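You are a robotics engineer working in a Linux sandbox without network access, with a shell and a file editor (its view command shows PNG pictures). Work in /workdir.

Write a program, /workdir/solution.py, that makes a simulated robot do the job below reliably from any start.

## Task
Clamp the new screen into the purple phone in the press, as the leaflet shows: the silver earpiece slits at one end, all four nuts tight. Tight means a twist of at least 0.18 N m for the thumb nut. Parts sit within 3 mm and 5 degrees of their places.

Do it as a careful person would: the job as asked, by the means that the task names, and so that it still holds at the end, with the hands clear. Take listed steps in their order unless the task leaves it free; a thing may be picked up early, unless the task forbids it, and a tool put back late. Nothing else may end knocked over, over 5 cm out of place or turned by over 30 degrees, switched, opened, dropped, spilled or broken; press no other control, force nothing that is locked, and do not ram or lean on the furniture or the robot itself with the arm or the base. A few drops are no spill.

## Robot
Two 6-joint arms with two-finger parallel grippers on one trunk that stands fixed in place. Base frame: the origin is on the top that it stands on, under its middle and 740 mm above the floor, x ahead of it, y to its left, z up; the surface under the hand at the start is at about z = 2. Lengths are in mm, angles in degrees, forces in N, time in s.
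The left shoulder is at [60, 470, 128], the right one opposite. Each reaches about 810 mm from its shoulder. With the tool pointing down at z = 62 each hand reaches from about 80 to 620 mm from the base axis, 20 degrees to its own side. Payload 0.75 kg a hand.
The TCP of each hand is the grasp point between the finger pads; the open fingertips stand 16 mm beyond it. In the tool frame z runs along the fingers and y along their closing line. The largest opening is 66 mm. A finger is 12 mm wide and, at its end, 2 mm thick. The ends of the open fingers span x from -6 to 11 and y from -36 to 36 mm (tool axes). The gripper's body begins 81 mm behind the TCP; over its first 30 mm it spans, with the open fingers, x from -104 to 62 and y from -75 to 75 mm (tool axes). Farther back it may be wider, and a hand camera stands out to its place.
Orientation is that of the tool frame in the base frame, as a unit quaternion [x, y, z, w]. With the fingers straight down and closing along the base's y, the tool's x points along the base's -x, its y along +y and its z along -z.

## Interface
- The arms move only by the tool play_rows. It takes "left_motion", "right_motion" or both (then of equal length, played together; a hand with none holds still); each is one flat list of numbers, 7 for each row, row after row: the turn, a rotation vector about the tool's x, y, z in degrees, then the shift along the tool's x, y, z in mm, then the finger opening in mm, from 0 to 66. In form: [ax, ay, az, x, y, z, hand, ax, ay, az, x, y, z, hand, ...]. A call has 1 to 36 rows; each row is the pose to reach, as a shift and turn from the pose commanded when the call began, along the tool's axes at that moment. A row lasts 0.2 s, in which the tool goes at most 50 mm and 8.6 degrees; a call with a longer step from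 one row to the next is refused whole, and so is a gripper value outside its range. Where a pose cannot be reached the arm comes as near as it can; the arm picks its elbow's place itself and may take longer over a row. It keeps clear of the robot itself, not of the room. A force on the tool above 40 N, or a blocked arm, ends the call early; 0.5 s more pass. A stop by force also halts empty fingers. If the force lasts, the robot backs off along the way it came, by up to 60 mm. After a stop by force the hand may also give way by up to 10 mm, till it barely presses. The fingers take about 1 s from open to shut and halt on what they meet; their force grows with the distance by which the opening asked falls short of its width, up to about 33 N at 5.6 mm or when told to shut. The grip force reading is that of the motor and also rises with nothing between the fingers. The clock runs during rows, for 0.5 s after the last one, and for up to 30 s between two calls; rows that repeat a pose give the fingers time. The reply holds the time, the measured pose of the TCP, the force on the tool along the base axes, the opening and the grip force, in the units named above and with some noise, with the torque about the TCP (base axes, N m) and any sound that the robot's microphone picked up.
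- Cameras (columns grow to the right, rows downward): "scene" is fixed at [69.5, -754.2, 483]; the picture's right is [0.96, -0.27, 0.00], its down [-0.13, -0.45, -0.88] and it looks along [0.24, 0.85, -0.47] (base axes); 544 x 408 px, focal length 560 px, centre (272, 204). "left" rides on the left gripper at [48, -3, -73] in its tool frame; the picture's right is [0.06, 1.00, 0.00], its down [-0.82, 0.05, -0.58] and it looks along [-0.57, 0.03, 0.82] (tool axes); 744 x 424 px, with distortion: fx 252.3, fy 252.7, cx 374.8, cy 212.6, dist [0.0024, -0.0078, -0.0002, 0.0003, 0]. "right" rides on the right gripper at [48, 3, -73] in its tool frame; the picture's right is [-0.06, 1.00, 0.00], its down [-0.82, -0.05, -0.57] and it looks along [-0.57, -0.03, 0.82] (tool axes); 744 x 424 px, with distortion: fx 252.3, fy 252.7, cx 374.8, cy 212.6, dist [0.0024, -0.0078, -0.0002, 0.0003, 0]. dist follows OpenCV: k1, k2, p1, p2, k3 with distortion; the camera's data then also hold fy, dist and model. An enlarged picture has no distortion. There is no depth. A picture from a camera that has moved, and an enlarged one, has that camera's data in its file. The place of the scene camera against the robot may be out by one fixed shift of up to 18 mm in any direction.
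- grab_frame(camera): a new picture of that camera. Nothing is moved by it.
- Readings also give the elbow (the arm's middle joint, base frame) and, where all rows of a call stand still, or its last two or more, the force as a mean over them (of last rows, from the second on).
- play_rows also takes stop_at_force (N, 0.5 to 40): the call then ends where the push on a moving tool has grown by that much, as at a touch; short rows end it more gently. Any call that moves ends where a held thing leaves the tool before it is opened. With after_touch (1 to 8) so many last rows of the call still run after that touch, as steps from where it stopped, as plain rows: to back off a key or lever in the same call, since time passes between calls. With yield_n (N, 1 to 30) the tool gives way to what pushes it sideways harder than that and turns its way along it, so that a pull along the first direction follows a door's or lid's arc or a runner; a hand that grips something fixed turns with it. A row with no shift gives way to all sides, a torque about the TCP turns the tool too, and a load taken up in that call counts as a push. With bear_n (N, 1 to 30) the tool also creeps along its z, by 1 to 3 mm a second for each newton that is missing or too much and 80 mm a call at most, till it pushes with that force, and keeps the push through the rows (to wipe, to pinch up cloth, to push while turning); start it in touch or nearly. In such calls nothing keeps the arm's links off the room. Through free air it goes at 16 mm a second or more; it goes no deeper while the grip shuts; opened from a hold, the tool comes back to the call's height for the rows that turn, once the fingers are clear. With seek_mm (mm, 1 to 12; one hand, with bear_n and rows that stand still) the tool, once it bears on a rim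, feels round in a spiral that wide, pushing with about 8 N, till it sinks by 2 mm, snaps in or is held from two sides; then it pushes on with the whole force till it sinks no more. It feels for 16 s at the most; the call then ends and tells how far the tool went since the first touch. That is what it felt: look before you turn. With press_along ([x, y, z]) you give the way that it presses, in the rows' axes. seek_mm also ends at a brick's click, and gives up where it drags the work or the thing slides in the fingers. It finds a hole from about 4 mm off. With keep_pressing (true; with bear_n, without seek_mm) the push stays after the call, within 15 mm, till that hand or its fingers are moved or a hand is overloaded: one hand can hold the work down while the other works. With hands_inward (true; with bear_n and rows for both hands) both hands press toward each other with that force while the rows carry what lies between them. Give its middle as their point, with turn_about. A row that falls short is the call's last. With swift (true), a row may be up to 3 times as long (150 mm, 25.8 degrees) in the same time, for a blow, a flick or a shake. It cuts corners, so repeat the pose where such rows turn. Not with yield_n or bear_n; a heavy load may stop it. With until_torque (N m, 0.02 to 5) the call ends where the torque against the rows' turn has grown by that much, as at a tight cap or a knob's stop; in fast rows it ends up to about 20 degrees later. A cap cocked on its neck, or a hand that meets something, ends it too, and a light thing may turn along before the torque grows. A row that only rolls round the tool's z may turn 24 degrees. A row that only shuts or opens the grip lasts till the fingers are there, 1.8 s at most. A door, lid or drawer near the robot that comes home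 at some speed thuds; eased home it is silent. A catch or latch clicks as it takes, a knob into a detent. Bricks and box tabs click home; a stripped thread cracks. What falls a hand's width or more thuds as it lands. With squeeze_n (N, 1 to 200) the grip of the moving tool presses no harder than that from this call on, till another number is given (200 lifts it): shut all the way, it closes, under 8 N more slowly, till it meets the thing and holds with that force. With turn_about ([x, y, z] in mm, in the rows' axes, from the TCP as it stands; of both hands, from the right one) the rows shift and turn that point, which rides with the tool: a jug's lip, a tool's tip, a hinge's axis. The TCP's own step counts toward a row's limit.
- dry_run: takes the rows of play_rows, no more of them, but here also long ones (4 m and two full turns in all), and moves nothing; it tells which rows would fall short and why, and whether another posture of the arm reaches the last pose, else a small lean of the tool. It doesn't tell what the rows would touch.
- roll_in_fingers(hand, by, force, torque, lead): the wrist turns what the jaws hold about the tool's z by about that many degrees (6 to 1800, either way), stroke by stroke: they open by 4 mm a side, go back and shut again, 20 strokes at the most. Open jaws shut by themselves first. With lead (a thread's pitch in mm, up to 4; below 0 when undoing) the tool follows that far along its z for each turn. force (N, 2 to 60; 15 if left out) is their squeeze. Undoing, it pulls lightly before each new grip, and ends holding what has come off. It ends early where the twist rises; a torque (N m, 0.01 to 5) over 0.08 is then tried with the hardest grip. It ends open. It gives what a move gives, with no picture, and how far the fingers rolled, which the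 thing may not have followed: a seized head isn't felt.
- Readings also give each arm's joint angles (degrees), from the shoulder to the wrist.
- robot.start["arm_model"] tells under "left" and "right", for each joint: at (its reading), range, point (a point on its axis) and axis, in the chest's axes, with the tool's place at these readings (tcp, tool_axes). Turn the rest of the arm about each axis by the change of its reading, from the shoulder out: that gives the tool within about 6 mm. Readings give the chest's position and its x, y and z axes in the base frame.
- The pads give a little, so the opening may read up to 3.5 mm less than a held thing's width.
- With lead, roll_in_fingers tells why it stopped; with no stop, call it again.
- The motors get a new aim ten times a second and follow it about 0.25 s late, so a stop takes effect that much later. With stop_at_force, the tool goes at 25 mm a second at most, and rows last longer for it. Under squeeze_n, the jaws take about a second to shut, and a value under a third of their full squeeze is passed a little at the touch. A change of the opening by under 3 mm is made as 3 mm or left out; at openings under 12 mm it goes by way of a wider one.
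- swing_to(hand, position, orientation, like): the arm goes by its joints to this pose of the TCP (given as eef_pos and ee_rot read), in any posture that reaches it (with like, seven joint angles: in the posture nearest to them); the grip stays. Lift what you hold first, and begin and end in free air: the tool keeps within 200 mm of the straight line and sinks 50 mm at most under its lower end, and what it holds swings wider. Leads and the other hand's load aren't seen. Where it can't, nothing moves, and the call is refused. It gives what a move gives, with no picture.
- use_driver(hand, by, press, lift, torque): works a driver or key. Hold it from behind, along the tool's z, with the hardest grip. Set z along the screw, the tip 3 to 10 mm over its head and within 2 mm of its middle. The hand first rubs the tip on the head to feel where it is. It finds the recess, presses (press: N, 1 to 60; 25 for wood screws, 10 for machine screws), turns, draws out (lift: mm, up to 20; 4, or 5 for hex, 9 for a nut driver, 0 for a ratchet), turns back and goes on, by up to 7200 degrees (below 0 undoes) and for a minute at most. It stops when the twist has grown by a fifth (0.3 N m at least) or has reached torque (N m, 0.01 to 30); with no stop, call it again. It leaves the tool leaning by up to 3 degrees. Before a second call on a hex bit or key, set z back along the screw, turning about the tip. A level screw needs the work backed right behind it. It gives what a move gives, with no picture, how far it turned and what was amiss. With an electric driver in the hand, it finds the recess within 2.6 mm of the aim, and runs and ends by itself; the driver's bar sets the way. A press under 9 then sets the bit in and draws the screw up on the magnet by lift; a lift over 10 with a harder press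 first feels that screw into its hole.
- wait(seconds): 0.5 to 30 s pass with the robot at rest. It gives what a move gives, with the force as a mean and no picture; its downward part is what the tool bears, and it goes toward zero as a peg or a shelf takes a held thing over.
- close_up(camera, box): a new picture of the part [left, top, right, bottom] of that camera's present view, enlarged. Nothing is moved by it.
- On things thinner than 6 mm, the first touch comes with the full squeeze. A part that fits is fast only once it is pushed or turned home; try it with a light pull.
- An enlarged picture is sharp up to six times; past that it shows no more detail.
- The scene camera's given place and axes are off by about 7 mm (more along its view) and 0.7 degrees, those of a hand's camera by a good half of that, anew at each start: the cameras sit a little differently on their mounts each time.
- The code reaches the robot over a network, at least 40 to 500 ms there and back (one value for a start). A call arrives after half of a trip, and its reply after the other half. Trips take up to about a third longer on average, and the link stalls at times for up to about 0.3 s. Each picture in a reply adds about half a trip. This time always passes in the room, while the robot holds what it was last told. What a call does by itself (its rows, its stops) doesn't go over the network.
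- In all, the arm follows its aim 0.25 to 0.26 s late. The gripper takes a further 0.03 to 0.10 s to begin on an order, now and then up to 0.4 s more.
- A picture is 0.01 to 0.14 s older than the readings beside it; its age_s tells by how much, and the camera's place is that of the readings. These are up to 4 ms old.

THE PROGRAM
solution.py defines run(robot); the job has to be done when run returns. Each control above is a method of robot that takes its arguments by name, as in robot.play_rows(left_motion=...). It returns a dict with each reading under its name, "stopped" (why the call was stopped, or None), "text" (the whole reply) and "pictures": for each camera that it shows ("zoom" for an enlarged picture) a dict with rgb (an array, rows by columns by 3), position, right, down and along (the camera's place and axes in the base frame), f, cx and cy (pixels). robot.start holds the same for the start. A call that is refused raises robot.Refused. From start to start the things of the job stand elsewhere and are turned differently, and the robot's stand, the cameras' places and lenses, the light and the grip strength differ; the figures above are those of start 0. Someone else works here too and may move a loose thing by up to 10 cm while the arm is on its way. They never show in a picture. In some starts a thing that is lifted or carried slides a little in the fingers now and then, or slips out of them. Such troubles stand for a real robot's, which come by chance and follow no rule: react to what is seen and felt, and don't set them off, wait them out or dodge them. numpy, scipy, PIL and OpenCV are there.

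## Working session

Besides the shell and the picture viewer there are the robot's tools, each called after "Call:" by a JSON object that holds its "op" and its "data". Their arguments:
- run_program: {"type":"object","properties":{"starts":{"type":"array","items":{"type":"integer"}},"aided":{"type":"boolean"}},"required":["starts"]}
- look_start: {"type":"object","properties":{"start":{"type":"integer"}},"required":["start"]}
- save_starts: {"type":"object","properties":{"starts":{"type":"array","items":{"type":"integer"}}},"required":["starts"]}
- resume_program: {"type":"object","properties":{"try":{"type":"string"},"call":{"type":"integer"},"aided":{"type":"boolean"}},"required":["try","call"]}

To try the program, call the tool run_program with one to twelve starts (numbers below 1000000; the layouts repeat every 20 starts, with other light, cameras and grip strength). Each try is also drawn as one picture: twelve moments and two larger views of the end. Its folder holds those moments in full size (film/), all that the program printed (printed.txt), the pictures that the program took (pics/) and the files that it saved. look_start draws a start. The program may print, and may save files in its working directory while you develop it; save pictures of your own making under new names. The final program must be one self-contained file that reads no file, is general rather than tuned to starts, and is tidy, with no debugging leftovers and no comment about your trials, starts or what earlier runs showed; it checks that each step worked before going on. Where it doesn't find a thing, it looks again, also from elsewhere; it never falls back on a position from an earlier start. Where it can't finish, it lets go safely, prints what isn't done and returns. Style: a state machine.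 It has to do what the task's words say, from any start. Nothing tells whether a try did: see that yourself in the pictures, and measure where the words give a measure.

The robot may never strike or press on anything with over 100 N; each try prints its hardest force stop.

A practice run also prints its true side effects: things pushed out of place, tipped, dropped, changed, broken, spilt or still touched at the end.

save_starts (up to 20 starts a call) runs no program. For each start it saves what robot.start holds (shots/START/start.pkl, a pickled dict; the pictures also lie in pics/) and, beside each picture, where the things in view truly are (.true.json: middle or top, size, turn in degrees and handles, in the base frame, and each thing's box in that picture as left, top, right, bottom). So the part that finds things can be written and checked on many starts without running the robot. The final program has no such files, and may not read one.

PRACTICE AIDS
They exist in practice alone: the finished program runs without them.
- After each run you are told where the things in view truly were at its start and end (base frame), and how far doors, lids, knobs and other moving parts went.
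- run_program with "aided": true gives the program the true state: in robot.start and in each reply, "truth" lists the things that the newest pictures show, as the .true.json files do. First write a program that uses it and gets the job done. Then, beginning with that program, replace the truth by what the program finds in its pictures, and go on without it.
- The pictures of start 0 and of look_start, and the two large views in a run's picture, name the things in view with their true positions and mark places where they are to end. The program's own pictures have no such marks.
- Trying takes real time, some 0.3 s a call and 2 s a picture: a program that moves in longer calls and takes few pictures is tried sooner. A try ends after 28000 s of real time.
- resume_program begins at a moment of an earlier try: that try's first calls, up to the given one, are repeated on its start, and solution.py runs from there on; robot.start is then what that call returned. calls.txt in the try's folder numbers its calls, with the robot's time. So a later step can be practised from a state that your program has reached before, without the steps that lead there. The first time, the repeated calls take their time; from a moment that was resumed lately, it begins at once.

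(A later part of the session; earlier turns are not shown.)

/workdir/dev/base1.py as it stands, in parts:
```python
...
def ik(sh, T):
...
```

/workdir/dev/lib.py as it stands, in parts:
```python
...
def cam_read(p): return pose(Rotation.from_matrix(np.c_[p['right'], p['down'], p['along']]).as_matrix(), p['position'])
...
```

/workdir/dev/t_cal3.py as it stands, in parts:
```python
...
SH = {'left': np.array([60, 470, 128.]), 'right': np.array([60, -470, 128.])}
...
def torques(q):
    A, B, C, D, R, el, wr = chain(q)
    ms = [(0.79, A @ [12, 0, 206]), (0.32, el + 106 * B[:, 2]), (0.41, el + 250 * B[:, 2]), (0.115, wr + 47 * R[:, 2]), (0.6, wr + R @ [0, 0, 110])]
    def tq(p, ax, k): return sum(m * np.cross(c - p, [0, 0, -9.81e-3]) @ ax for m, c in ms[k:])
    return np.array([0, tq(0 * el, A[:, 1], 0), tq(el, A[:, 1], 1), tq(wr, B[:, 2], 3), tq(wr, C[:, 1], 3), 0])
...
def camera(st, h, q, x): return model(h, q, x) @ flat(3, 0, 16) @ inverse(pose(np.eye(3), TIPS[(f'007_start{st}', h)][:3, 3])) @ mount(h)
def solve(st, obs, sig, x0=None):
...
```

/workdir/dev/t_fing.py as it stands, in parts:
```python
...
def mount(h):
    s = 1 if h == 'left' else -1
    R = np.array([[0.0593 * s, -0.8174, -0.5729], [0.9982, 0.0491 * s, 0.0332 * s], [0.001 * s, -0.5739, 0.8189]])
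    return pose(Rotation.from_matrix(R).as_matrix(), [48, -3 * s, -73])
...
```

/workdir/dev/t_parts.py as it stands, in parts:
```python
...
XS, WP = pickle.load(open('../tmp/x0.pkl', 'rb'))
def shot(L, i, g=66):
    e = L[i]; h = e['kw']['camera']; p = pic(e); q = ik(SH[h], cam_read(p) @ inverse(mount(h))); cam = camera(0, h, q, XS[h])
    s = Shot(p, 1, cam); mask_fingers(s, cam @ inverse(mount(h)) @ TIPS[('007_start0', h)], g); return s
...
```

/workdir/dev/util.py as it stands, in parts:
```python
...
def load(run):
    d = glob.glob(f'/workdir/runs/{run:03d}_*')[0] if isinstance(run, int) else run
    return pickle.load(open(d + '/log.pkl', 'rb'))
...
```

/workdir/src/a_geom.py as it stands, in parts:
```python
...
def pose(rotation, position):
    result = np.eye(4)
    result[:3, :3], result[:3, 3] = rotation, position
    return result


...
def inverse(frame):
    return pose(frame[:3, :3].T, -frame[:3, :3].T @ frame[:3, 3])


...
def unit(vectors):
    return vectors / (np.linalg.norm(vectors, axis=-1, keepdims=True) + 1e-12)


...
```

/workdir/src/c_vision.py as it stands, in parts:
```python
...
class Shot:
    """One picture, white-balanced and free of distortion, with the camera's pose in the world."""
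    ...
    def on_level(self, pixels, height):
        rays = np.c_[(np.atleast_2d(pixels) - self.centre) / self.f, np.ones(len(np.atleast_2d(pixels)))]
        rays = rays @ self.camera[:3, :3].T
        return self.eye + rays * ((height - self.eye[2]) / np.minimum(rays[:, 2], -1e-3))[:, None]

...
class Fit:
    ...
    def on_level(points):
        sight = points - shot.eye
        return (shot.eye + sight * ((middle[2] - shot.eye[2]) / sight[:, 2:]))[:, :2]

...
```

View /workdir/tmp/a.png

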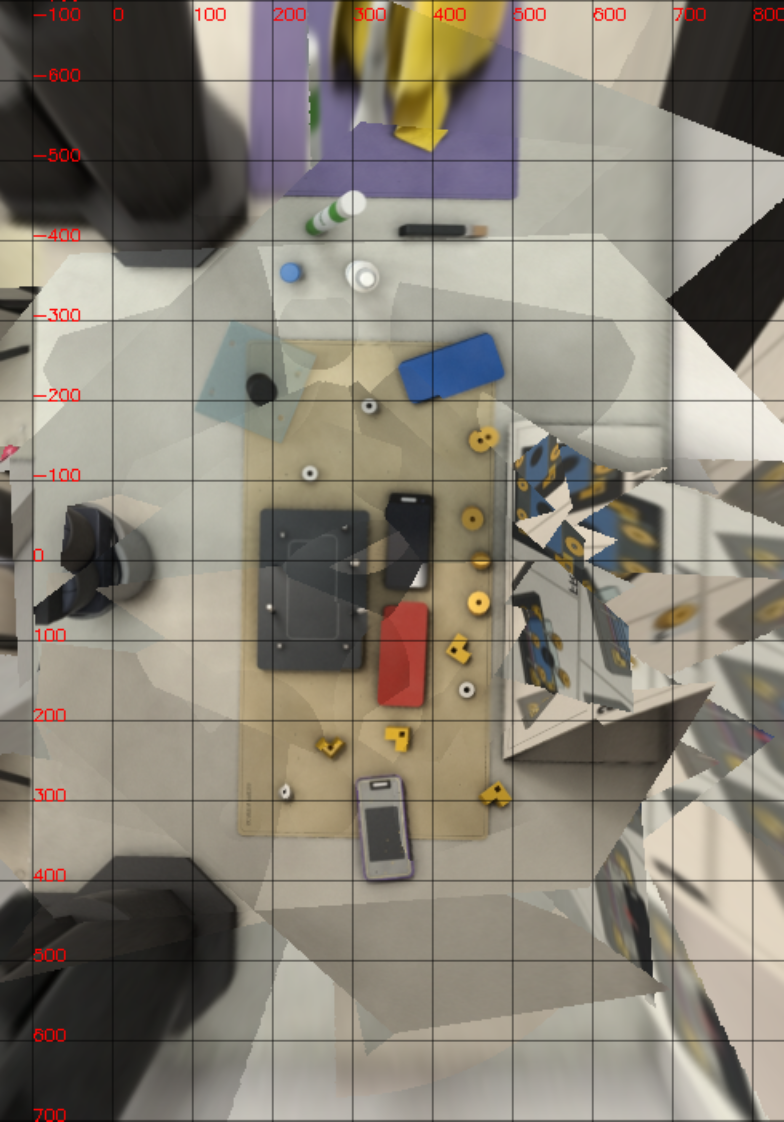

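View /workdir/tmp/b.png

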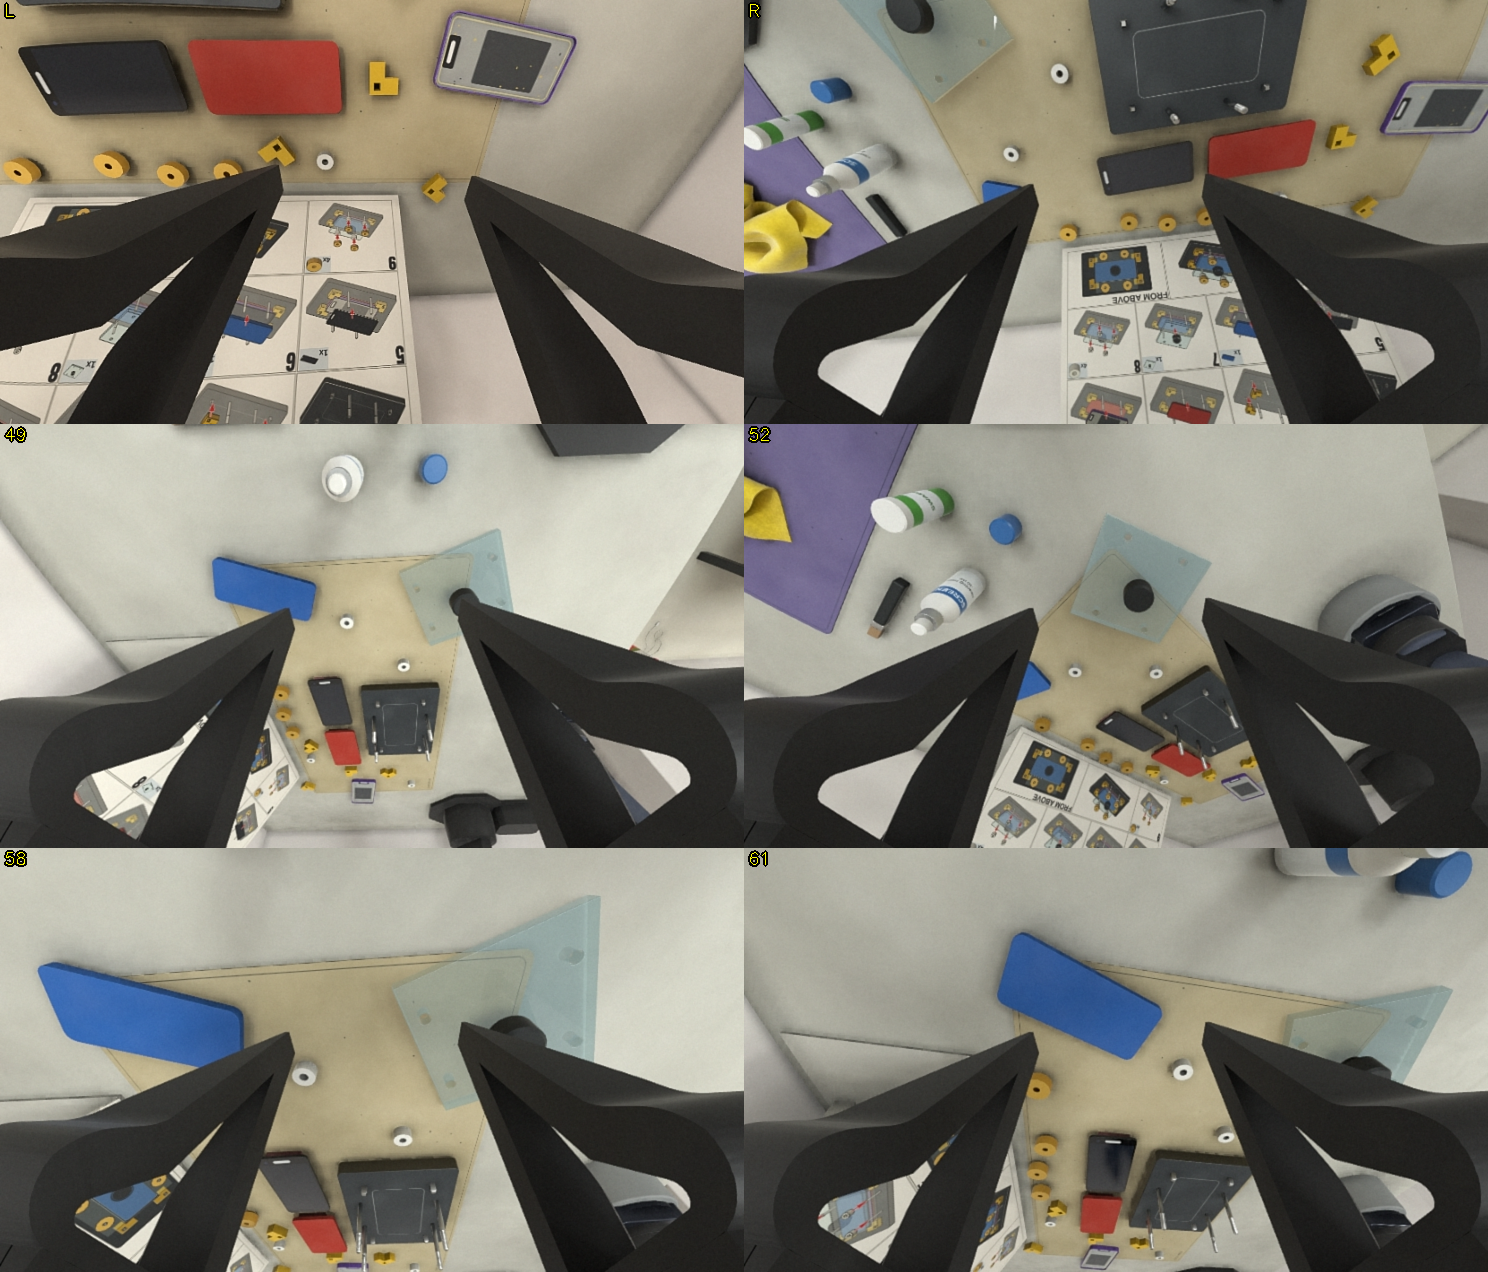

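```bash
cd /workdir/dev; cat > t_obst2.py <<'EOF'
from t_parts import *
L = load('../runs/007_start0'); st = pickle.load(open('../shots/0/start.pkl', 'rb'))
def ray(s, uv): return s.eye, unit(s.camera[:3, :3] @ np.r_[(np.array(uv) - s.centre) / s.f, 1])
def tri(rs):
    A = sum(np.eye(3) - np.outer(d, d) for o, d in rs); return np.linalg.solve(A, sum((np.eye(3) - np.outer(d, d)) @ o for o, d in rs))
def sshot(h):
    p = st['pictures'][h]; q = ik(SH[h], cam_read(p) @ inverse(mount(h))); return Shot(p, 1, camera(0, h, q, XS[h]))
sl, sr = sshot('left'), sshot('right')
print('bottle top', tri([ray(shot(L, 49), (337, 59)), ray(shot(L, 52), (176, 204))]), 'green', tri([ray(shot(L, 52), (146, 90)), ray(sr, (8, 137))]))
for s, uvs, y in ((sl, [(398, 197), (421, 423)], 250), (sr, [(319, 252), (318, 423)], -170)):
    for uv in uvs: o, d = ray(s, uv); print(o + d * (y - o[1]) / d[1])
p = st['pictures']['scene']; s = Shot(p, 1, cam_read(p))
o, d = ray(s, (408, 40)); print('top', o + d * (244 - o[1]) / d[1])
for uv in [(300, 296), (419, 296), (640, 300)]: print('wall', sl.on_level(np.array(uv), 0))
rows = []
for s in (0, 1, 3, 6, 7, 12):
    L = load(f'../runs/007_start{s}'); prev = {}
    for e in L:
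        t = e['tag']
        if e['name'] == 'play_rows' and t['tag'] is None and len(t['qs']) > 2 and not e['r']['stopped'] and not any('reach' in k or 'leant' in k for k in e['r']):
            h = t['h']; r = e['r']; q = ik(SH[h], pose(Rotation.from_quat(r[h + '_ee_rot']).as_matrix(), r[h + '_eef_pos'])); d = t['qs'][-1] - t['q0']
            if np.abs(t['qs'][-1] - q).max() < 3 and np.abs(t['qs'][-1] - t['qs'][-2]).max() == 0: rows.append((s, h == 'left', *q, *d, *(t['qs'][-1] - q), *torques(q)))
R = np.array(rows, float); print(R.shape)
for j in range(6):
    for key in [(0, 1), (0, 0), (3, 1), (3, 0), (6, 1), (6, 0), None]:
        m = np.abs(R[:, 8 + j]) > 2
        if key: m &= (R[:, 0] == key[0]) & (R[:, 1] == key[1])
        if key and j not in (1, 2): continue
        sg = np.sign(R[m, 8 + j]); tq = R[m, 20 + j]; A = np.c_[1 + 0 * sg, sg, tq, sg * np.abs(tq)] if j in (1, 2) else np.c_[1 + 0 * sg, sg, tq]
        x = np.linalg.lstsq(A, R[m, 14 + j], rcond=None)[0]; print(j, key, m.sum(), x.round(3).tolist(), 'res', np.std(A @ x - R[m, 14 + j]).round(2), 'tq', tq.min().round(1), tq.max().round(1))
EOF
python3 t_obst2.py
```

```text
bottle top [ 305.87 -359.6    94.48] green [ 257.71 -421.44   56.09]
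[488.66 250.     5.4 ]
[597.01 250.   200.82]
[ 498.   -170.      7.39]
[ 619.23 -170.    197.77]
top [628.1  244.   253.84]
wall [[681.3 109.2   0. ]]
wall [[692.17 310.7    0.  ]]
wall [[729.74 773.7    0.  ]]
(37, 26)
0 None 8 [-0.028, 0.274, 0.0] res 0.12 tq 0.0 0.0
1 (0, 1) 3 [-0.189, -0.075, -0.141, 0.147] res 0.0 tq 2.5 7.1
1 (0, 0) 3 [-1.038, -0.876, -0.077, 0.336] res 0.0 tq 2.6 7.0
1 (3, 1) 2 [-0.067, 0.071, -0.167, 0.186] res 0.0 tq 2.5 5.3
1 (3, 0) 2 [-0.038, 0.022, -0.117, 0.032] res 0.0 tq 2.5 5.3
1 (6, 1) 2 [-0.063, 0.056, -0.176, 0.125] res 0.0 tq 2.5 7.3
1 (6, 0) 2 [-0.076, 0.072, -0.2, 0.179] res 0.0 tq 2.6 5.3
1 None 29 [12.661, -13.145, -5.259, 5.288] res 0.16 tq 2.5 7.5
2 (0, 1) 3 [-7.604, 7.604, 2.076, -2.076] res 0.01 tq 3.3 3.4
2 (0, 0) 3 [-7.776, 7.776, 2.139, -2.139] res 0.0 tq 3.3 3.4
2 (3, 1) 2 [6.029, -6.029, -1.948, 1.948] res 0.0 tq 3.4 3.4
2 (3, 0) 2 [-69.094, 69.094, 19.959, -19.959] res 0.0 tq 3.4 3.4
2 (6, 1) 2 [-7.609, 7.609, 2.038, -2.038] res 0.0 tq 3.3 3.4
2 (6, 0) 2 [79.371, -79.371, -23.256, 23.256] res 0.0 tq 3.4 3.4
2 None 29 [-4.835, 4.835, 1.252, -1.252] res 0.35 tq 3.2 3.4
3 None 17 [0.002, 0.296, 0.18] res 0.1 tq -0.1 0.1
4 None 29 [0.335, -0.278, -6.378] res 0.25 tq -0.1 0.2
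5 None 24 [-0.015, 0.385, 0.0] res 0.16 tq 0.0 0.0
```

```bash
cd /workdir; df -h . | tail -1; du -sh runs/007_start0; ls runs/007_start0 runs/007_start0/pics | head -30; ls pics | head; cd dev; python3 -c "
import json,numpy as np
for s in range(20):
    th={}
    import glob
    for f in glob.glob(f'../shots/{s}/pics/*.true.json'):
        for t in json.load(open(f))['things']: th[(t['name'],tuple(t['centre']))]=t
    c={n:np.array(p) for n,p in th}
    P=(c['base pad']+c['new screen'])/2-[118,11,0]
    L=np.array([60,470]);R=np.array([60,-470])
    out=[]
    for (n,p) in th:
        dl,dr=np.linalg.norm(np.array(p[:2])-L),np.linalg.norm(np.array(p[:2])-R)
        if min(dl,dr)>575 or min(dl,dr)<270: out.append(f'{n.split()[-1]}({p[0]:.0f},{p[1]:.0f}) {min(dl,dr):.0f}')
    print(s,P[:2].round(),len(th),'dR %.0f'%np.linalg.norm(P[:2]-R),out)
"
```

```text
/dev/vda        252G  2.0G   80G   3% /
32M	runs/007_start0
runs/007_start0:
calls.txt
film
film.png
log.pkl
pics
printed.txt
solution.py

runs/007_start0/pics:
000_left.json
000_left.png
000_right.json
000_right.png
000_scene.json
000_scene.png
006_left.json
006_left.png
009_left.json
009_left.png
013_left.json
013_left.png
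016_left.json
016_left.png
020_left.json
020_left.png
023_left.json
023_left.png
027_left.json
027_left.png
0 [249.  28.] 16 dR 533 ['plate(175,-229) 267', 'spacer(221,287) 244', 'nut(457,49) 579', 'nut(460,-8) 611']
1 [200.  20.] 16 dR 509 ['stop(116,225) 251', 'stop(172,273) 227', 'spacer(401,7) 575', 'spacer(171,226) 268']
2 [252.  19.] 16 dR 525 ['stop(226,279) 253', 'nut(439,37) 575', 'nut(449,-29) 588']
3 [254. 116.] 16 dR 617 ['stop(190,284) 227', 'stop(229,447) 171', 'stop(206,363) 181', 'spacer(254,392) 209', 'spacer(260,322) 249', 'nut(454,-17) 600']
4 [200.  72.] 16 dR 560 ['stop(153,323) 174', 'stop(177,265) 236', 'stop(212,365) 185', 'spacer(108,236) 239']
5 [252.  18.] 16 dR 524 ['stop(186,282) 226', 'spacer(262,346) 237']
6 [250.  69.] 16 dR 572 ['stop(247,337) 229', 'stop(196,401) 153', 'stop(163,350) 158', 'spacer(176,253) 246', 'nut(454,0) 613']
7 [202. 119.] 16 dR 606 ['stop(116,352) 131', 'stop(248,297) 255', 'stop(125,262) 218', 'body(266,432) 209', 'spacer(182,328) 187']
8 [252.  19.] 16 dR 525 ['spacer(163,328) 175', 'nut(452,-37) 584']
9 [252.  19.] 16 dR 525 ['stop(169,230) 264', 'spacer(169,304) 199', 'nut(436,16) 589']
10 [204.  70.] 16 dR 559 ['stop(131,269) 213', 'body(292,376) 250', 'spacer(200,325) 202', 'nut(411,-4) 583']
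11 [252. 119.] 16 dR 620 ['stop(257,386) 214', 'stop(159,318) 181', 'stop(249,278) 269', 'nut(447,35) 582']
12 [203.  22.] 16 dR 512 ['stop(123,315) 167', 'stop(181,242) 258', 'plate(122,-229) 249', 'spacer(178,303) 204', 'nut(400,6) 575']
13 [202.  21.] 16 dR 511 ['stop(116,246) 231', 'plate(121,-244) 234', 'spacer(244,279) 265']
14 [252. 119.] 16 dR 620 ['stop(285,324) 268', 'stop(174,365) 155', 'stop(184,286) 222', 'stop(237,364) 206', 'spacer(285,394) 237', 'nut(457,6) 611']
15 [202.  69.] 16 dR 557 ['stop(115,254) 223', 'stop(169,223) 270', 'spacer(141,360) 137', 'spacer(179,319) 192', 'spacer(221,258) 266']
16 [302.  27.] 16 dR 553 ['spacer(208,265) 253', 'nut(488,48) 601', 'nut(486,-26) 615']
17 [301.  72.] 16 dR 593 ['stop(242,369) 208', 'screen(420,8) 586', 'spacer(291,371) 251', 'nut(485,16) 622', 'nut(485,-46) 600']
18 [254. 117.] 16 dR 618 ['stop(178,352) 167', 'stop(157,271) 221', 'stop(287,337) 263', 'nut(457,4) 612']
19 [202.  19.] 16 dR 509 ['stop(253,349) 228', 'plate(118,-220) 257', 'spacer(197,326) 199', 'spacer(219,285) 244']
```

```bash
cd /workdir; ls; ls src dev runs; wc -l src/*.py dev/*.py; cat src/a_geom.py src/b_shapes.py
```

```text
dev
pics
runs
shots
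solution.py
src
start0
tmp
dev:
base0.py
base1.py
fitdev.py
lib.py
t_cal1.py
t_cal2.py
t_cal3.py
t_cal4.py
t_db.py
t_fing.py
t_fing2.py
t_fing3.py
t_fk.py
t_obst.py
t_obst2.py
t_parts.py
t_parts2.py
t_parts3.py
t_press0.py
t_press1.py
t_press2.py
t_press3.py
t_press4.py
util.py

runs:
002_start1
003_start0
004_start0
005_start0
006_start0
007_start0
007_start1
007_start12
007_start3
007_start6
007_start7

src:
a_geom.py
b_shapes.py
c_vision.py
   96 src/a_geom.py
   86 src/b_shapes.py
  192 src/c_vision.py
   45 dev/base0.py
   82 dev/base1.py
  121 dev/fitdev.py
   55 dev/lib.py
   38 dev/t_cal1.py
   50 dev/t_cal2.py
   66 dev/t_cal3.py
   13 dev/t_cal4.py
   22 dev/t_db.py
   24 dev/t_fing.py
   17 dev/t_fing2.py
   38 dev/t_fing3.py
   30 dev/t_fk.py
   15 dev/t_obst.py
   30 dev/t_obst2.py
   44 dev/t_parts.py
   34 dev/t_parts2.py
   25 dev/t_parts3.py
    6 dev/t_press0.py
   32 dev/t_press1.py
   14 dev/t_press2.py
   21 dev/t_press3.py
   13 dev/t_press4.py
   21 dev/util.py
 1230 total
"""Clamps a new screen into a phone in a screen press, with two arms and their hand cameras.

Lengths are in mm and angles in degrees. A pose is a 4 x 4 matrix. The world frame is the robot's
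base frame; a part's frame lies in the middle of its underside (for a corner stop, under its hole).
"""
import itertools

import cv2
import numpy as np
from scipy.spatial.transform import Rotation


# ---------------------------------------------------------------------------------------------
# Geometry
# ---------------------------------------------------------------------------------------------

def rx(angle):
    c, s = np.cos(np.radians(angle)), np.sin(np.radians(angle))
    return np.array([[1, 0, 0], [0, c, -s], [0, s, c]])


def ry(angle):
    c, s = np.cos(np.radians(angle)), np.sin(np.radians(angle))
    return np.array([[c, 0, s], [0, 1, 0], [-s, 0, c]])


def rz(angle):
    c, s = np.cos(np.radians(angle)), np.sin(np.radians(angle))
    return np.array([[c, -s, 0], [s, c, 0], [0, 0, 1]])


def pose(rotation, position):
    result = np.eye(4)
    result[:3, :3], result[:3, 3] = rotation, position
    return result


def flat(x=0.0, y=0.0, z=0.0, yaw=0.0):
    return pose(rz(yaw), (x, y, z))


def inverse(frame):
    return pose(frame[:3, :3].T, -frame[:3, :3].T @ frame[:3, 3])


def apply(frame, points):
    return np.asarray(points) @ frame[:3, :3].T + frame[:3, 3]


def turn_of(vector):
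    return cv2.Rodrigues(np.radians(np.asarray(vector, float)))[0]


def vector_of(rotation):
    return Rotation.from_matrix(rotation).as_rotvec(degrees=True)


def nudged(frame, step):
    """The frame turned about its own origin by step[:3] and shifted by step[3:], in outer axes."""
    return pose(turn_of(step[:3]) @ frame[:3, :3], frame[:3, 3] + step[3:])


def gap_between(frame, other):
    """The step that `nudged` needs to take `other` to `frame`."""
    return np.r_[vector_of(frame[:3, :3] @ other[:3, :3].T), frame[:3, 3] - other[:3, 3]]


def raised(frame, height):
    return flat(z=height) @ frame


def yaw_of(frame):
    return np.degrees(np.arctan2(frame[1, 0] - frame[0, 1], frame[0, 0] + frame[1, 1]))


def tilt_of(frame):
    return np.degrees(np.arccos(np.clip(frame[2, 2], -1, 1)))


def levelled(frame):
    return flat(*frame[:3, 3], yaw_of(frame))


def wrapped(angle, period=360.0):
    return (angle + period / 2) % period - period / 2


def unit(vectors):
    return vectors / (np.linalg.norm(vectors, axis=-1, keepdims=True) + 1e-12)


def hand_down(position, yaw, lean=0.0):
    """Tool pose with the fingers down and the camera looking toward yaw; lean tips the fingers that way."""
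    return pose(rz(yaw) @ ry(180 - lean), position)


# ---------------------------------------------------------------------------------------------
# Shapes: the edges that a camera can see of a thing, and the solids that hide what lies behind
# ---------------------------------------------------------------------------------------------

UP = np.array([0.0, 0.0, 1.0])


def rounded(length, width, radius, centre=(0, 0), steps=4):
    """Outline of a rectangle with round corners, counter-clockwise."""
    corners = []
    for k, (sx, sy) in enumerate(((1, 1), (-1, 1), (-1, -1), (1, -1))):
        for angle in np.radians(90 * k + np.linspace(0, 90, steps + 1 if radius else 1)):
            corners.append((sx * (length / 2 - radius) + radius * np.cos(angle),
                            sy * (width / 2 - radius) + radius * np.sin(angle)))
    return np.array(corners) + centre


def polygon(radius, sides, centre=(0, 0)):
    """Outline of a regular polygon with a flat side facing x."""
    angles = (np.arange(sides) + 0.5) * 2 * np.pi / sides
    return radius * np.c_[np.cos(angles), np.sin(angles)] + centre


class Shape:
    """Edge points, each with the normals of its two faces, and convex solids."""

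    def __init__(self, middle=(0, 0, 0)):
        self.middle = np.array(middle, float)
        self.points, self.tangents, self.faces = np.zeros((0, 3)), np.zeros((0, 3)), np.zeros((0, 2, 3))
        self.line, self.rim_only, self.group = np.zeros(0, bool), np.zeros(0, bool), np.zeros(0, 'U8')
        self.solids = []

    def edge(self, start, end, faces, spacing, group='', line=False, rim_only=False):
        start, end = np.array(start, float), np.array(end, float)
        count = max(1, int(np.linalg.norm(end - start) / spacing))
        shares = (np.arange(count) + 0.5) / count
        self.points = np.r_[self.points, start + shares[:, None] * (end - start)]
        self.tangents = np.r_[self.tangents, [unit(end - start)] * count]
        self.faces = np.r_[self.faces, [faces] * count]
        self.line = np.r_[self.line, [line] * count]
        self.rim_only = np.r_[self.rim_only, [rim_only] * count]
        self.group = np.r_[self.group, [group] * count]
        return self

    def ring(self, outline, height, spacing, kind='top', group=''):
        """Edges round an outline: the 'top' or 'foot' of a prism, a 'mark' on a face or a drawn 'line'."""
        for a, b in zip(outline, np.roll(outline, -1, 0)):
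            if np.linalg.norm(b - a) > 0.01:
                side = unit(np.array([b[1] - a[1], a[0] - b[0], 0]))
                faces = {'top': (UP, side), 'foot': (side, side)}.get(kind, (UP, UP))
                self.edge((*a, height), (*b, height), faces, spacing, group or kind, line=kind == 'line')
        return self

    def walls(self, outline, bottom, top, spacing, group='wall'):
        """The upright edges of a prism, which count where they are its outline in the picture."""
        sides = np.roll(outline, -1, 0) - outline
        normals = unit(np.c_[sides[:, 1], -sides[:, 0], 0 * sides[:, 0]])
        for corner, faces in zip(outline, zip(np.roll(normals, 1, 0), normals)):
            self.edge((*corner, bottom), (*corner, top), faces, spacing, group, rim_only=True)
        return self

    def solid(self, outline, bottom, top):
        sides = np.roll(outline, -1, 0) - outline
        normals = unit(np.c_[sides[:, 1], -sides[:, 0], 0 * sides[:, 0]])
        offsets = (normals[:, :2] * outline).sum(1)
        self.solids.append((np.r_[normals, [UP, -UP]], np.r_[offsets, top, -bottom] - 0.05))
        return self

    def prism(self, outline, bottom, top, spacing):
        return self.ring(outline, top, spacing).ring(outline, bottom, spacing, 'foot').solid(outline, bottom, top)

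    @property
    def radius(self):
        return np.linalg.norm(self.points - self.middle, axis=1).max()

    def visible_from(self, eye):
        facing = np.einsum('nfk,nk->nf', self.faces, unit(eye - self.points))
        seen = np.where(self.rim_only, facing[:, 0] * facing[:, 1] < 0, facing.max(1) > 0.08)
        seen[seen] = ~hidden(self.points[seen], eye, self.solids)
        return seen

    def solids_at(self, frame, margin=0.0):
        turned = [(normals @ frame[:3, :3].T, offsets) for normals, offsets in self.solids]
        return [(normals, offsets + normals @ frame[:3, 3] + margin) for normals, offsets in turned]
```

```bash
cd /workdir; cat src/c_vision.py
```

```text
# ---------------------------------------------------------------------------------------------
# Pictures, and fitting shapes to them
# ---------------------------------------------------------------------------------------------

class Shot:
    """One picture, white-balanced and free of distortion, with the camera's pose in the world."""

    def __init__(self, picture, gain, camera):
        self.f, self.centre = picture['f'], np.array([picture['cx'], picture['cy']])
        rgb = picture['rgb']
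        if picture.get('dist') is not None:
            lens = np.array([[self.f, 0, picture['cx']], [0, picture['fy'], picture['cy']], [0, 0, 1]])
            ideal = lens.copy()
            ideal[1, 1] = self.f
            rgb = cv2.undistort(rgb, lens, np.array(picture['dist'], float), None, ideal)
        self.image = cv2.GaussianBlur(rgb.astype(np.float32) * np.float32(gain), (0, 0), 0.7)
        self.size = np.array(rgb.shape[1::-1])
        self.camera = camera
        self.masked = np.zeros(rgb.shape[:2], np.uint8)
        self.solids = []

    @property
    def eye(self):
        return self.camera[:3, 3]

    def pixels(self, points):
        local = apply(inverse(self.camera), points)
        return self.f * local[..., :2] / np.maximum(local[..., 2:], 1.0) + self.centre

    def on_level(self, pixels, height):
        rays = np.c_[(np.atleast_2d(pixels) - self.centre) / self.f, np.ones(len(np.atleast_2d(pixels)))]
        rays = rays @ self.camera[:3, :3].T
        return self.eye + rays * ((height - self.eye[2]) / np.minimum(rays[:, 2], -1e-3))[:, None]

    def mask_polygon(self, points):
        corners = np.round(np.clip(self.pixels(points), -2e4, 2e4)).astype(np.int32)
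        cv2.fillPoly(self.masked, [corners], 1)

    def shows(self, points, margin=4):
        """Which of the points lie in the picture, behind neither a finger nor a known solid."""
        pixels = self.pixels(points)
        shown = ((pixels >= margin) & (pixels < self.size - margin - 1)).all(1)
        column, row = np.round(np.clip(pixels, 0, self.size - 1)).astype(int).T
        return shown & (self.masked[row, column] == 0) & ~hidden(points, self.eye, self.solids)

    def colours(self, pixels):
        pixels = np.clip(pixels, -1e3, 1e4).astype(np.float32)
        grid = pixels.reshape(len(pixels), -1, 2)
        found = cv2.remap(self.image, grid[..., 0], grid[..., 1], cv2.INTER_LINEAR, borderMode=cv2.BORDER_REPLICATE)
        return found.reshape(*pixels.shape[:-1], 3)

    def from_above(self, middle, half, grain):
        """The level of `middle` seen from straight above, half cells of grain mm to each side of it.

        Returns the picture and which of its cells are known; columns follow x and rows follow y.
        """
        cells = (np.arange(2 * half + 1) - half) * grain
        x, y = np.meshgrid(middle[0] + cells, middle[1] + cells)
        points = np.dstack([x, y, np.full_like(x, middle[2])])
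        pixels = self.pixels(points).astype(np.float32).clip(-1e3, 1e4)
        span = grain * self.f / max(apply(inverse(self.camera), middle)[2], 50.0)
        source = cv2.GaussianBlur(self.image, (0, 0), 0.4 * span) if span > 1.5 else self.image
        view = cv2.remap(source, pixels[..., 0], pixels[..., 1], cv2.INTER_LINEAR, borderMode=cv2.BORDER_REPLICATE)
        unknown = cv2.remap(self.masked, pixels[..., 0], pixels[..., 1], cv2.INTER_NEAREST, borderValue=1)
        return view, (unknown == 0) & (apply(inverse(self.camera), points)[..., 2] > 1)


EDGE_CONTRAST = 12.0


def hidden(points, eye, solids):
    """Which points lie behind one of the convex solids, each given as (normals, offsets)."""
    result = np.zeros(len(points), bool)
    sight = eye - points
    start = points + 0.3 * unit(sight)
    for normals, offsets in solids:
        room, rate = offsets - start @ normals.T, sight @ normals.T
        reach = room / np.where(np.abs(rate) < 1e-9, 1e-9, rate)
        enter = np.where(rate < 0, reach, 0).max(1).clip(0)
        leave = np.where(rate >= 0, reach, 1).min(1).clip(None, 1)
        result |= enter < leave
    return result


class Trace:
    """The edge points of a shape that a shot should show when the shape has a given pose."""

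    def __init__(self, shot, shape, frame):
        eye = apply(inverse(frame), shot.eye)
        keep = shape.visible_from(eye)
        keep[keep] = shot.shows(apply(frame, shape.points[keep]))
        self.shot, self.points, self.line = shot, shape.points[keep], shape.line[keep]
        self.group = shape.group[keep]
        self.pixels = shot.pixels(apply(frame, self.points))
        along = unit(shot.pixels(apply(frame, self.points + 0.05 * shape.tangents[keep])) - self.pixels)
        self.normals = np.c_[along[:, 1], -along[:, 0]]

    def search(self, reach):
        """Looks across each edge point for the nearest clear edge or bright line."""
        count = len(self.points)
        self.offset, self.found = np.zeros(count), np.zeros(count, bool)
        if not count:
            return self
        steps = np.arange(-reach - 3, reach + 4)
        along = np.c_[-self.normals[:, 1], self.normals[:, 0]]
        across = self.pixels[:, None] + self.normals[:, None] * steps[:, None]
        profile = sum(self.shot.colours(across + side * along[:, None]) for side in (-1.5, 0, 1.5)) / 3
        grey = profile.mean(2)
        response = np.where(self.line[:, None], 2 * grey[:, 2:-2] - grey[:, :-4] - grey[:, 4:],
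                            np.linalg.norm(profile[:, 1:-3] - profile[:, 3:-1], axis=2)).clip(0)
        before, here, after = response[:, :-2], response[:, 1:-1], response[:, 2:]
        steps = steps[3:-3]
        merit = here / (here + 2 * EDGE_CONTRAST) * np.exp(-0.5 * (steps / (0.9 * reach)) ** 2)
        best = np.argmax(merit * ((here >= before) & (here >= after)), 1)
        a, b, c = (values[np.arange(count), best] for values in (before, here, after))
        self.offset = steps[best] + np.clip(0.5 * (a - c) / np.minimum(a - 2 * b + c, -1e-6), -1, 1)
        self.found = (b > 0.5 * EDGE_CONTRAST) & (b >= a) & (b >= c)
        return self

    def equations(self, frame):
        """Misfit in pixels of each found edge, and its change with a step of the frame."""
        shot, normals = self.shot, self.normals[self.found]
        arms = self.points[self.found] @ frame[:3, :3].T
        local = apply(inverse(shot.camera), arms + frame[:3, 3])
        depth = np.maximum(local[:, 2:], 1.0)
        ideal = local[:, :2] / depth
        misfit = ((shot.f * ideal + shot.centre - self.pixels[self.found]) * normals).sum(1) - self.offset[self.found]
        slope = np.c_[normals, -(normals * ideal).sum(1)] * shot.f / depth @ shot.camera[:3, :3].T
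        return misfit, np.c_[np.radians(np.cross(arms, slope)), slope]


class Fit:
    """A shape's pose refined on the edges in some shots; spread tells how far off the guess may be."""

    def __init__(self, shots, shape, guess, spread, start=None, reaches=(8, 4, 2)):
        self.frame = guess if start is None else start
        prior = np.diag(1 / np.asarray(spread, float) ** 2)
        for reach in reaches:
            traces = [Trace(shot, shape, self.frame).search(reach) for shot in shots]
            for sweep in range(4):
                misfit, slopes = (np.concatenate(part) for part in zip(*(t.equations(self.frame) for t in traces)))
                weight = 1 / (1 + (misfit / max(reach / (1.5 + sweep), 0.5)) ** 2) ** 2
                self.information = slopes.T @ (weight[:, None] * slopes)
                pull = slopes.T @ (weight * misfit) + prior @ gap_between(self.frame, guess)
                self.frame = nudged(self.frame, -np.linalg.solve(self.information + prior, pull))
        traces = [Trace(shot, shape, self.frame).search(2) for shot in shots]
        self.good = np.concatenate([t.found & (np.abs(t.offset) < 1.0) for t in traces])
        self.group = np.concatenate([t.group for t in traces])
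        self.count = int(self.good.sum())
        self.quality = self.count / max(len(self.good), 12)
        self.spread = np.sqrt(np.diag(np.linalg.inv(self.information + prior)))

    def share(self, group):
        chosen = self.group == group
        return self.good[chosen].sum() / max(chosen.sum(), 1)


def match(shot, shape, guesses, radius, grain):
    """Slides each guessed pose level, by up to radius in steps of grain, to where its edges show best.

    Returns (score, pose) for each guess, the best first.
    """
    middle = apply(guesses[0], shape.middle)
    span = int(np.ceil(radius / grain))
    half = int(1.3 * shape.radius / grain) + span + 4
    view, known = shot.from_above(middle, half, grain)
    known = cv2.erode(known.astype(np.uint8), np.ones((3, 3), np.uint8))
    du, dv = (cv2.Sobel(view, cv2.CV_32F, *order) / 4 for order in ((1, 0), (0, 1)))
    uu, vv, uv = (du * du).sum(2), (dv * dv).sum(2), (du * dv).sum(2)
    slopes = np.dstack([uu - vv, 2 * uv]) * (known / (uu + vv + EDGE_CONTRAST ** 2))[..., None]
    slopes, known = (np.lib.stride_tricks.sliding_window_view(a, (2 * span + 1,) * 2, (0, 1)) for a in (slopes, known))

    def on_level(points):
        sight = points - shot.eye
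        return (shot.eye + sight * ((middle[2] - shot.eye[2]) / sight[:, 2:]))[:, :2]

    results = []
    for guess in guesses:
        keep = shape.visible_from(apply(inverse(guess), shot.eye)) & ~shape.line
        keep[keep] = ~hidden(apply(guess, shape.points[keep]), shot.eye, shot.solids)
        spots = on_level(apply(guess, shape.points[keep]))
        along = unit(on_level(apply(guess, shape.points[keep] + 0.05 * shape.tangents[keep])) - spots)
        column, row = (np.round((spots - middle[:2]) / grain).astype(int) + half - span).clip(0, 2 * (half - span)).T
        doubled = np.c_[along[:, 1] ** 2 - along[:, 0] ** 2, -2 * along[:, 0] * along[:, 1]].astype(np.float32)
        votes = np.einsum('nk,nkij->nij', doubled, slopes[row, column]).clip(0)
        scores = (votes ** 2).sum(0) / (0.7 * known[row, column].sum(0) + 0.3 * len(row) + 1)
        best = np.unravel_index(np.argmax(scores), scores.shape)
        stretch = (apply(guess, shape.middle)[2] - shot.eye[2]) / (middle[2] - shot.eye[2])
        results.append((scores[best], flat(*((np.array(best[::-1]) - span) * grain * stretch)) @ guess))
    return sorted(results, key=lambda result: -result[0])
```

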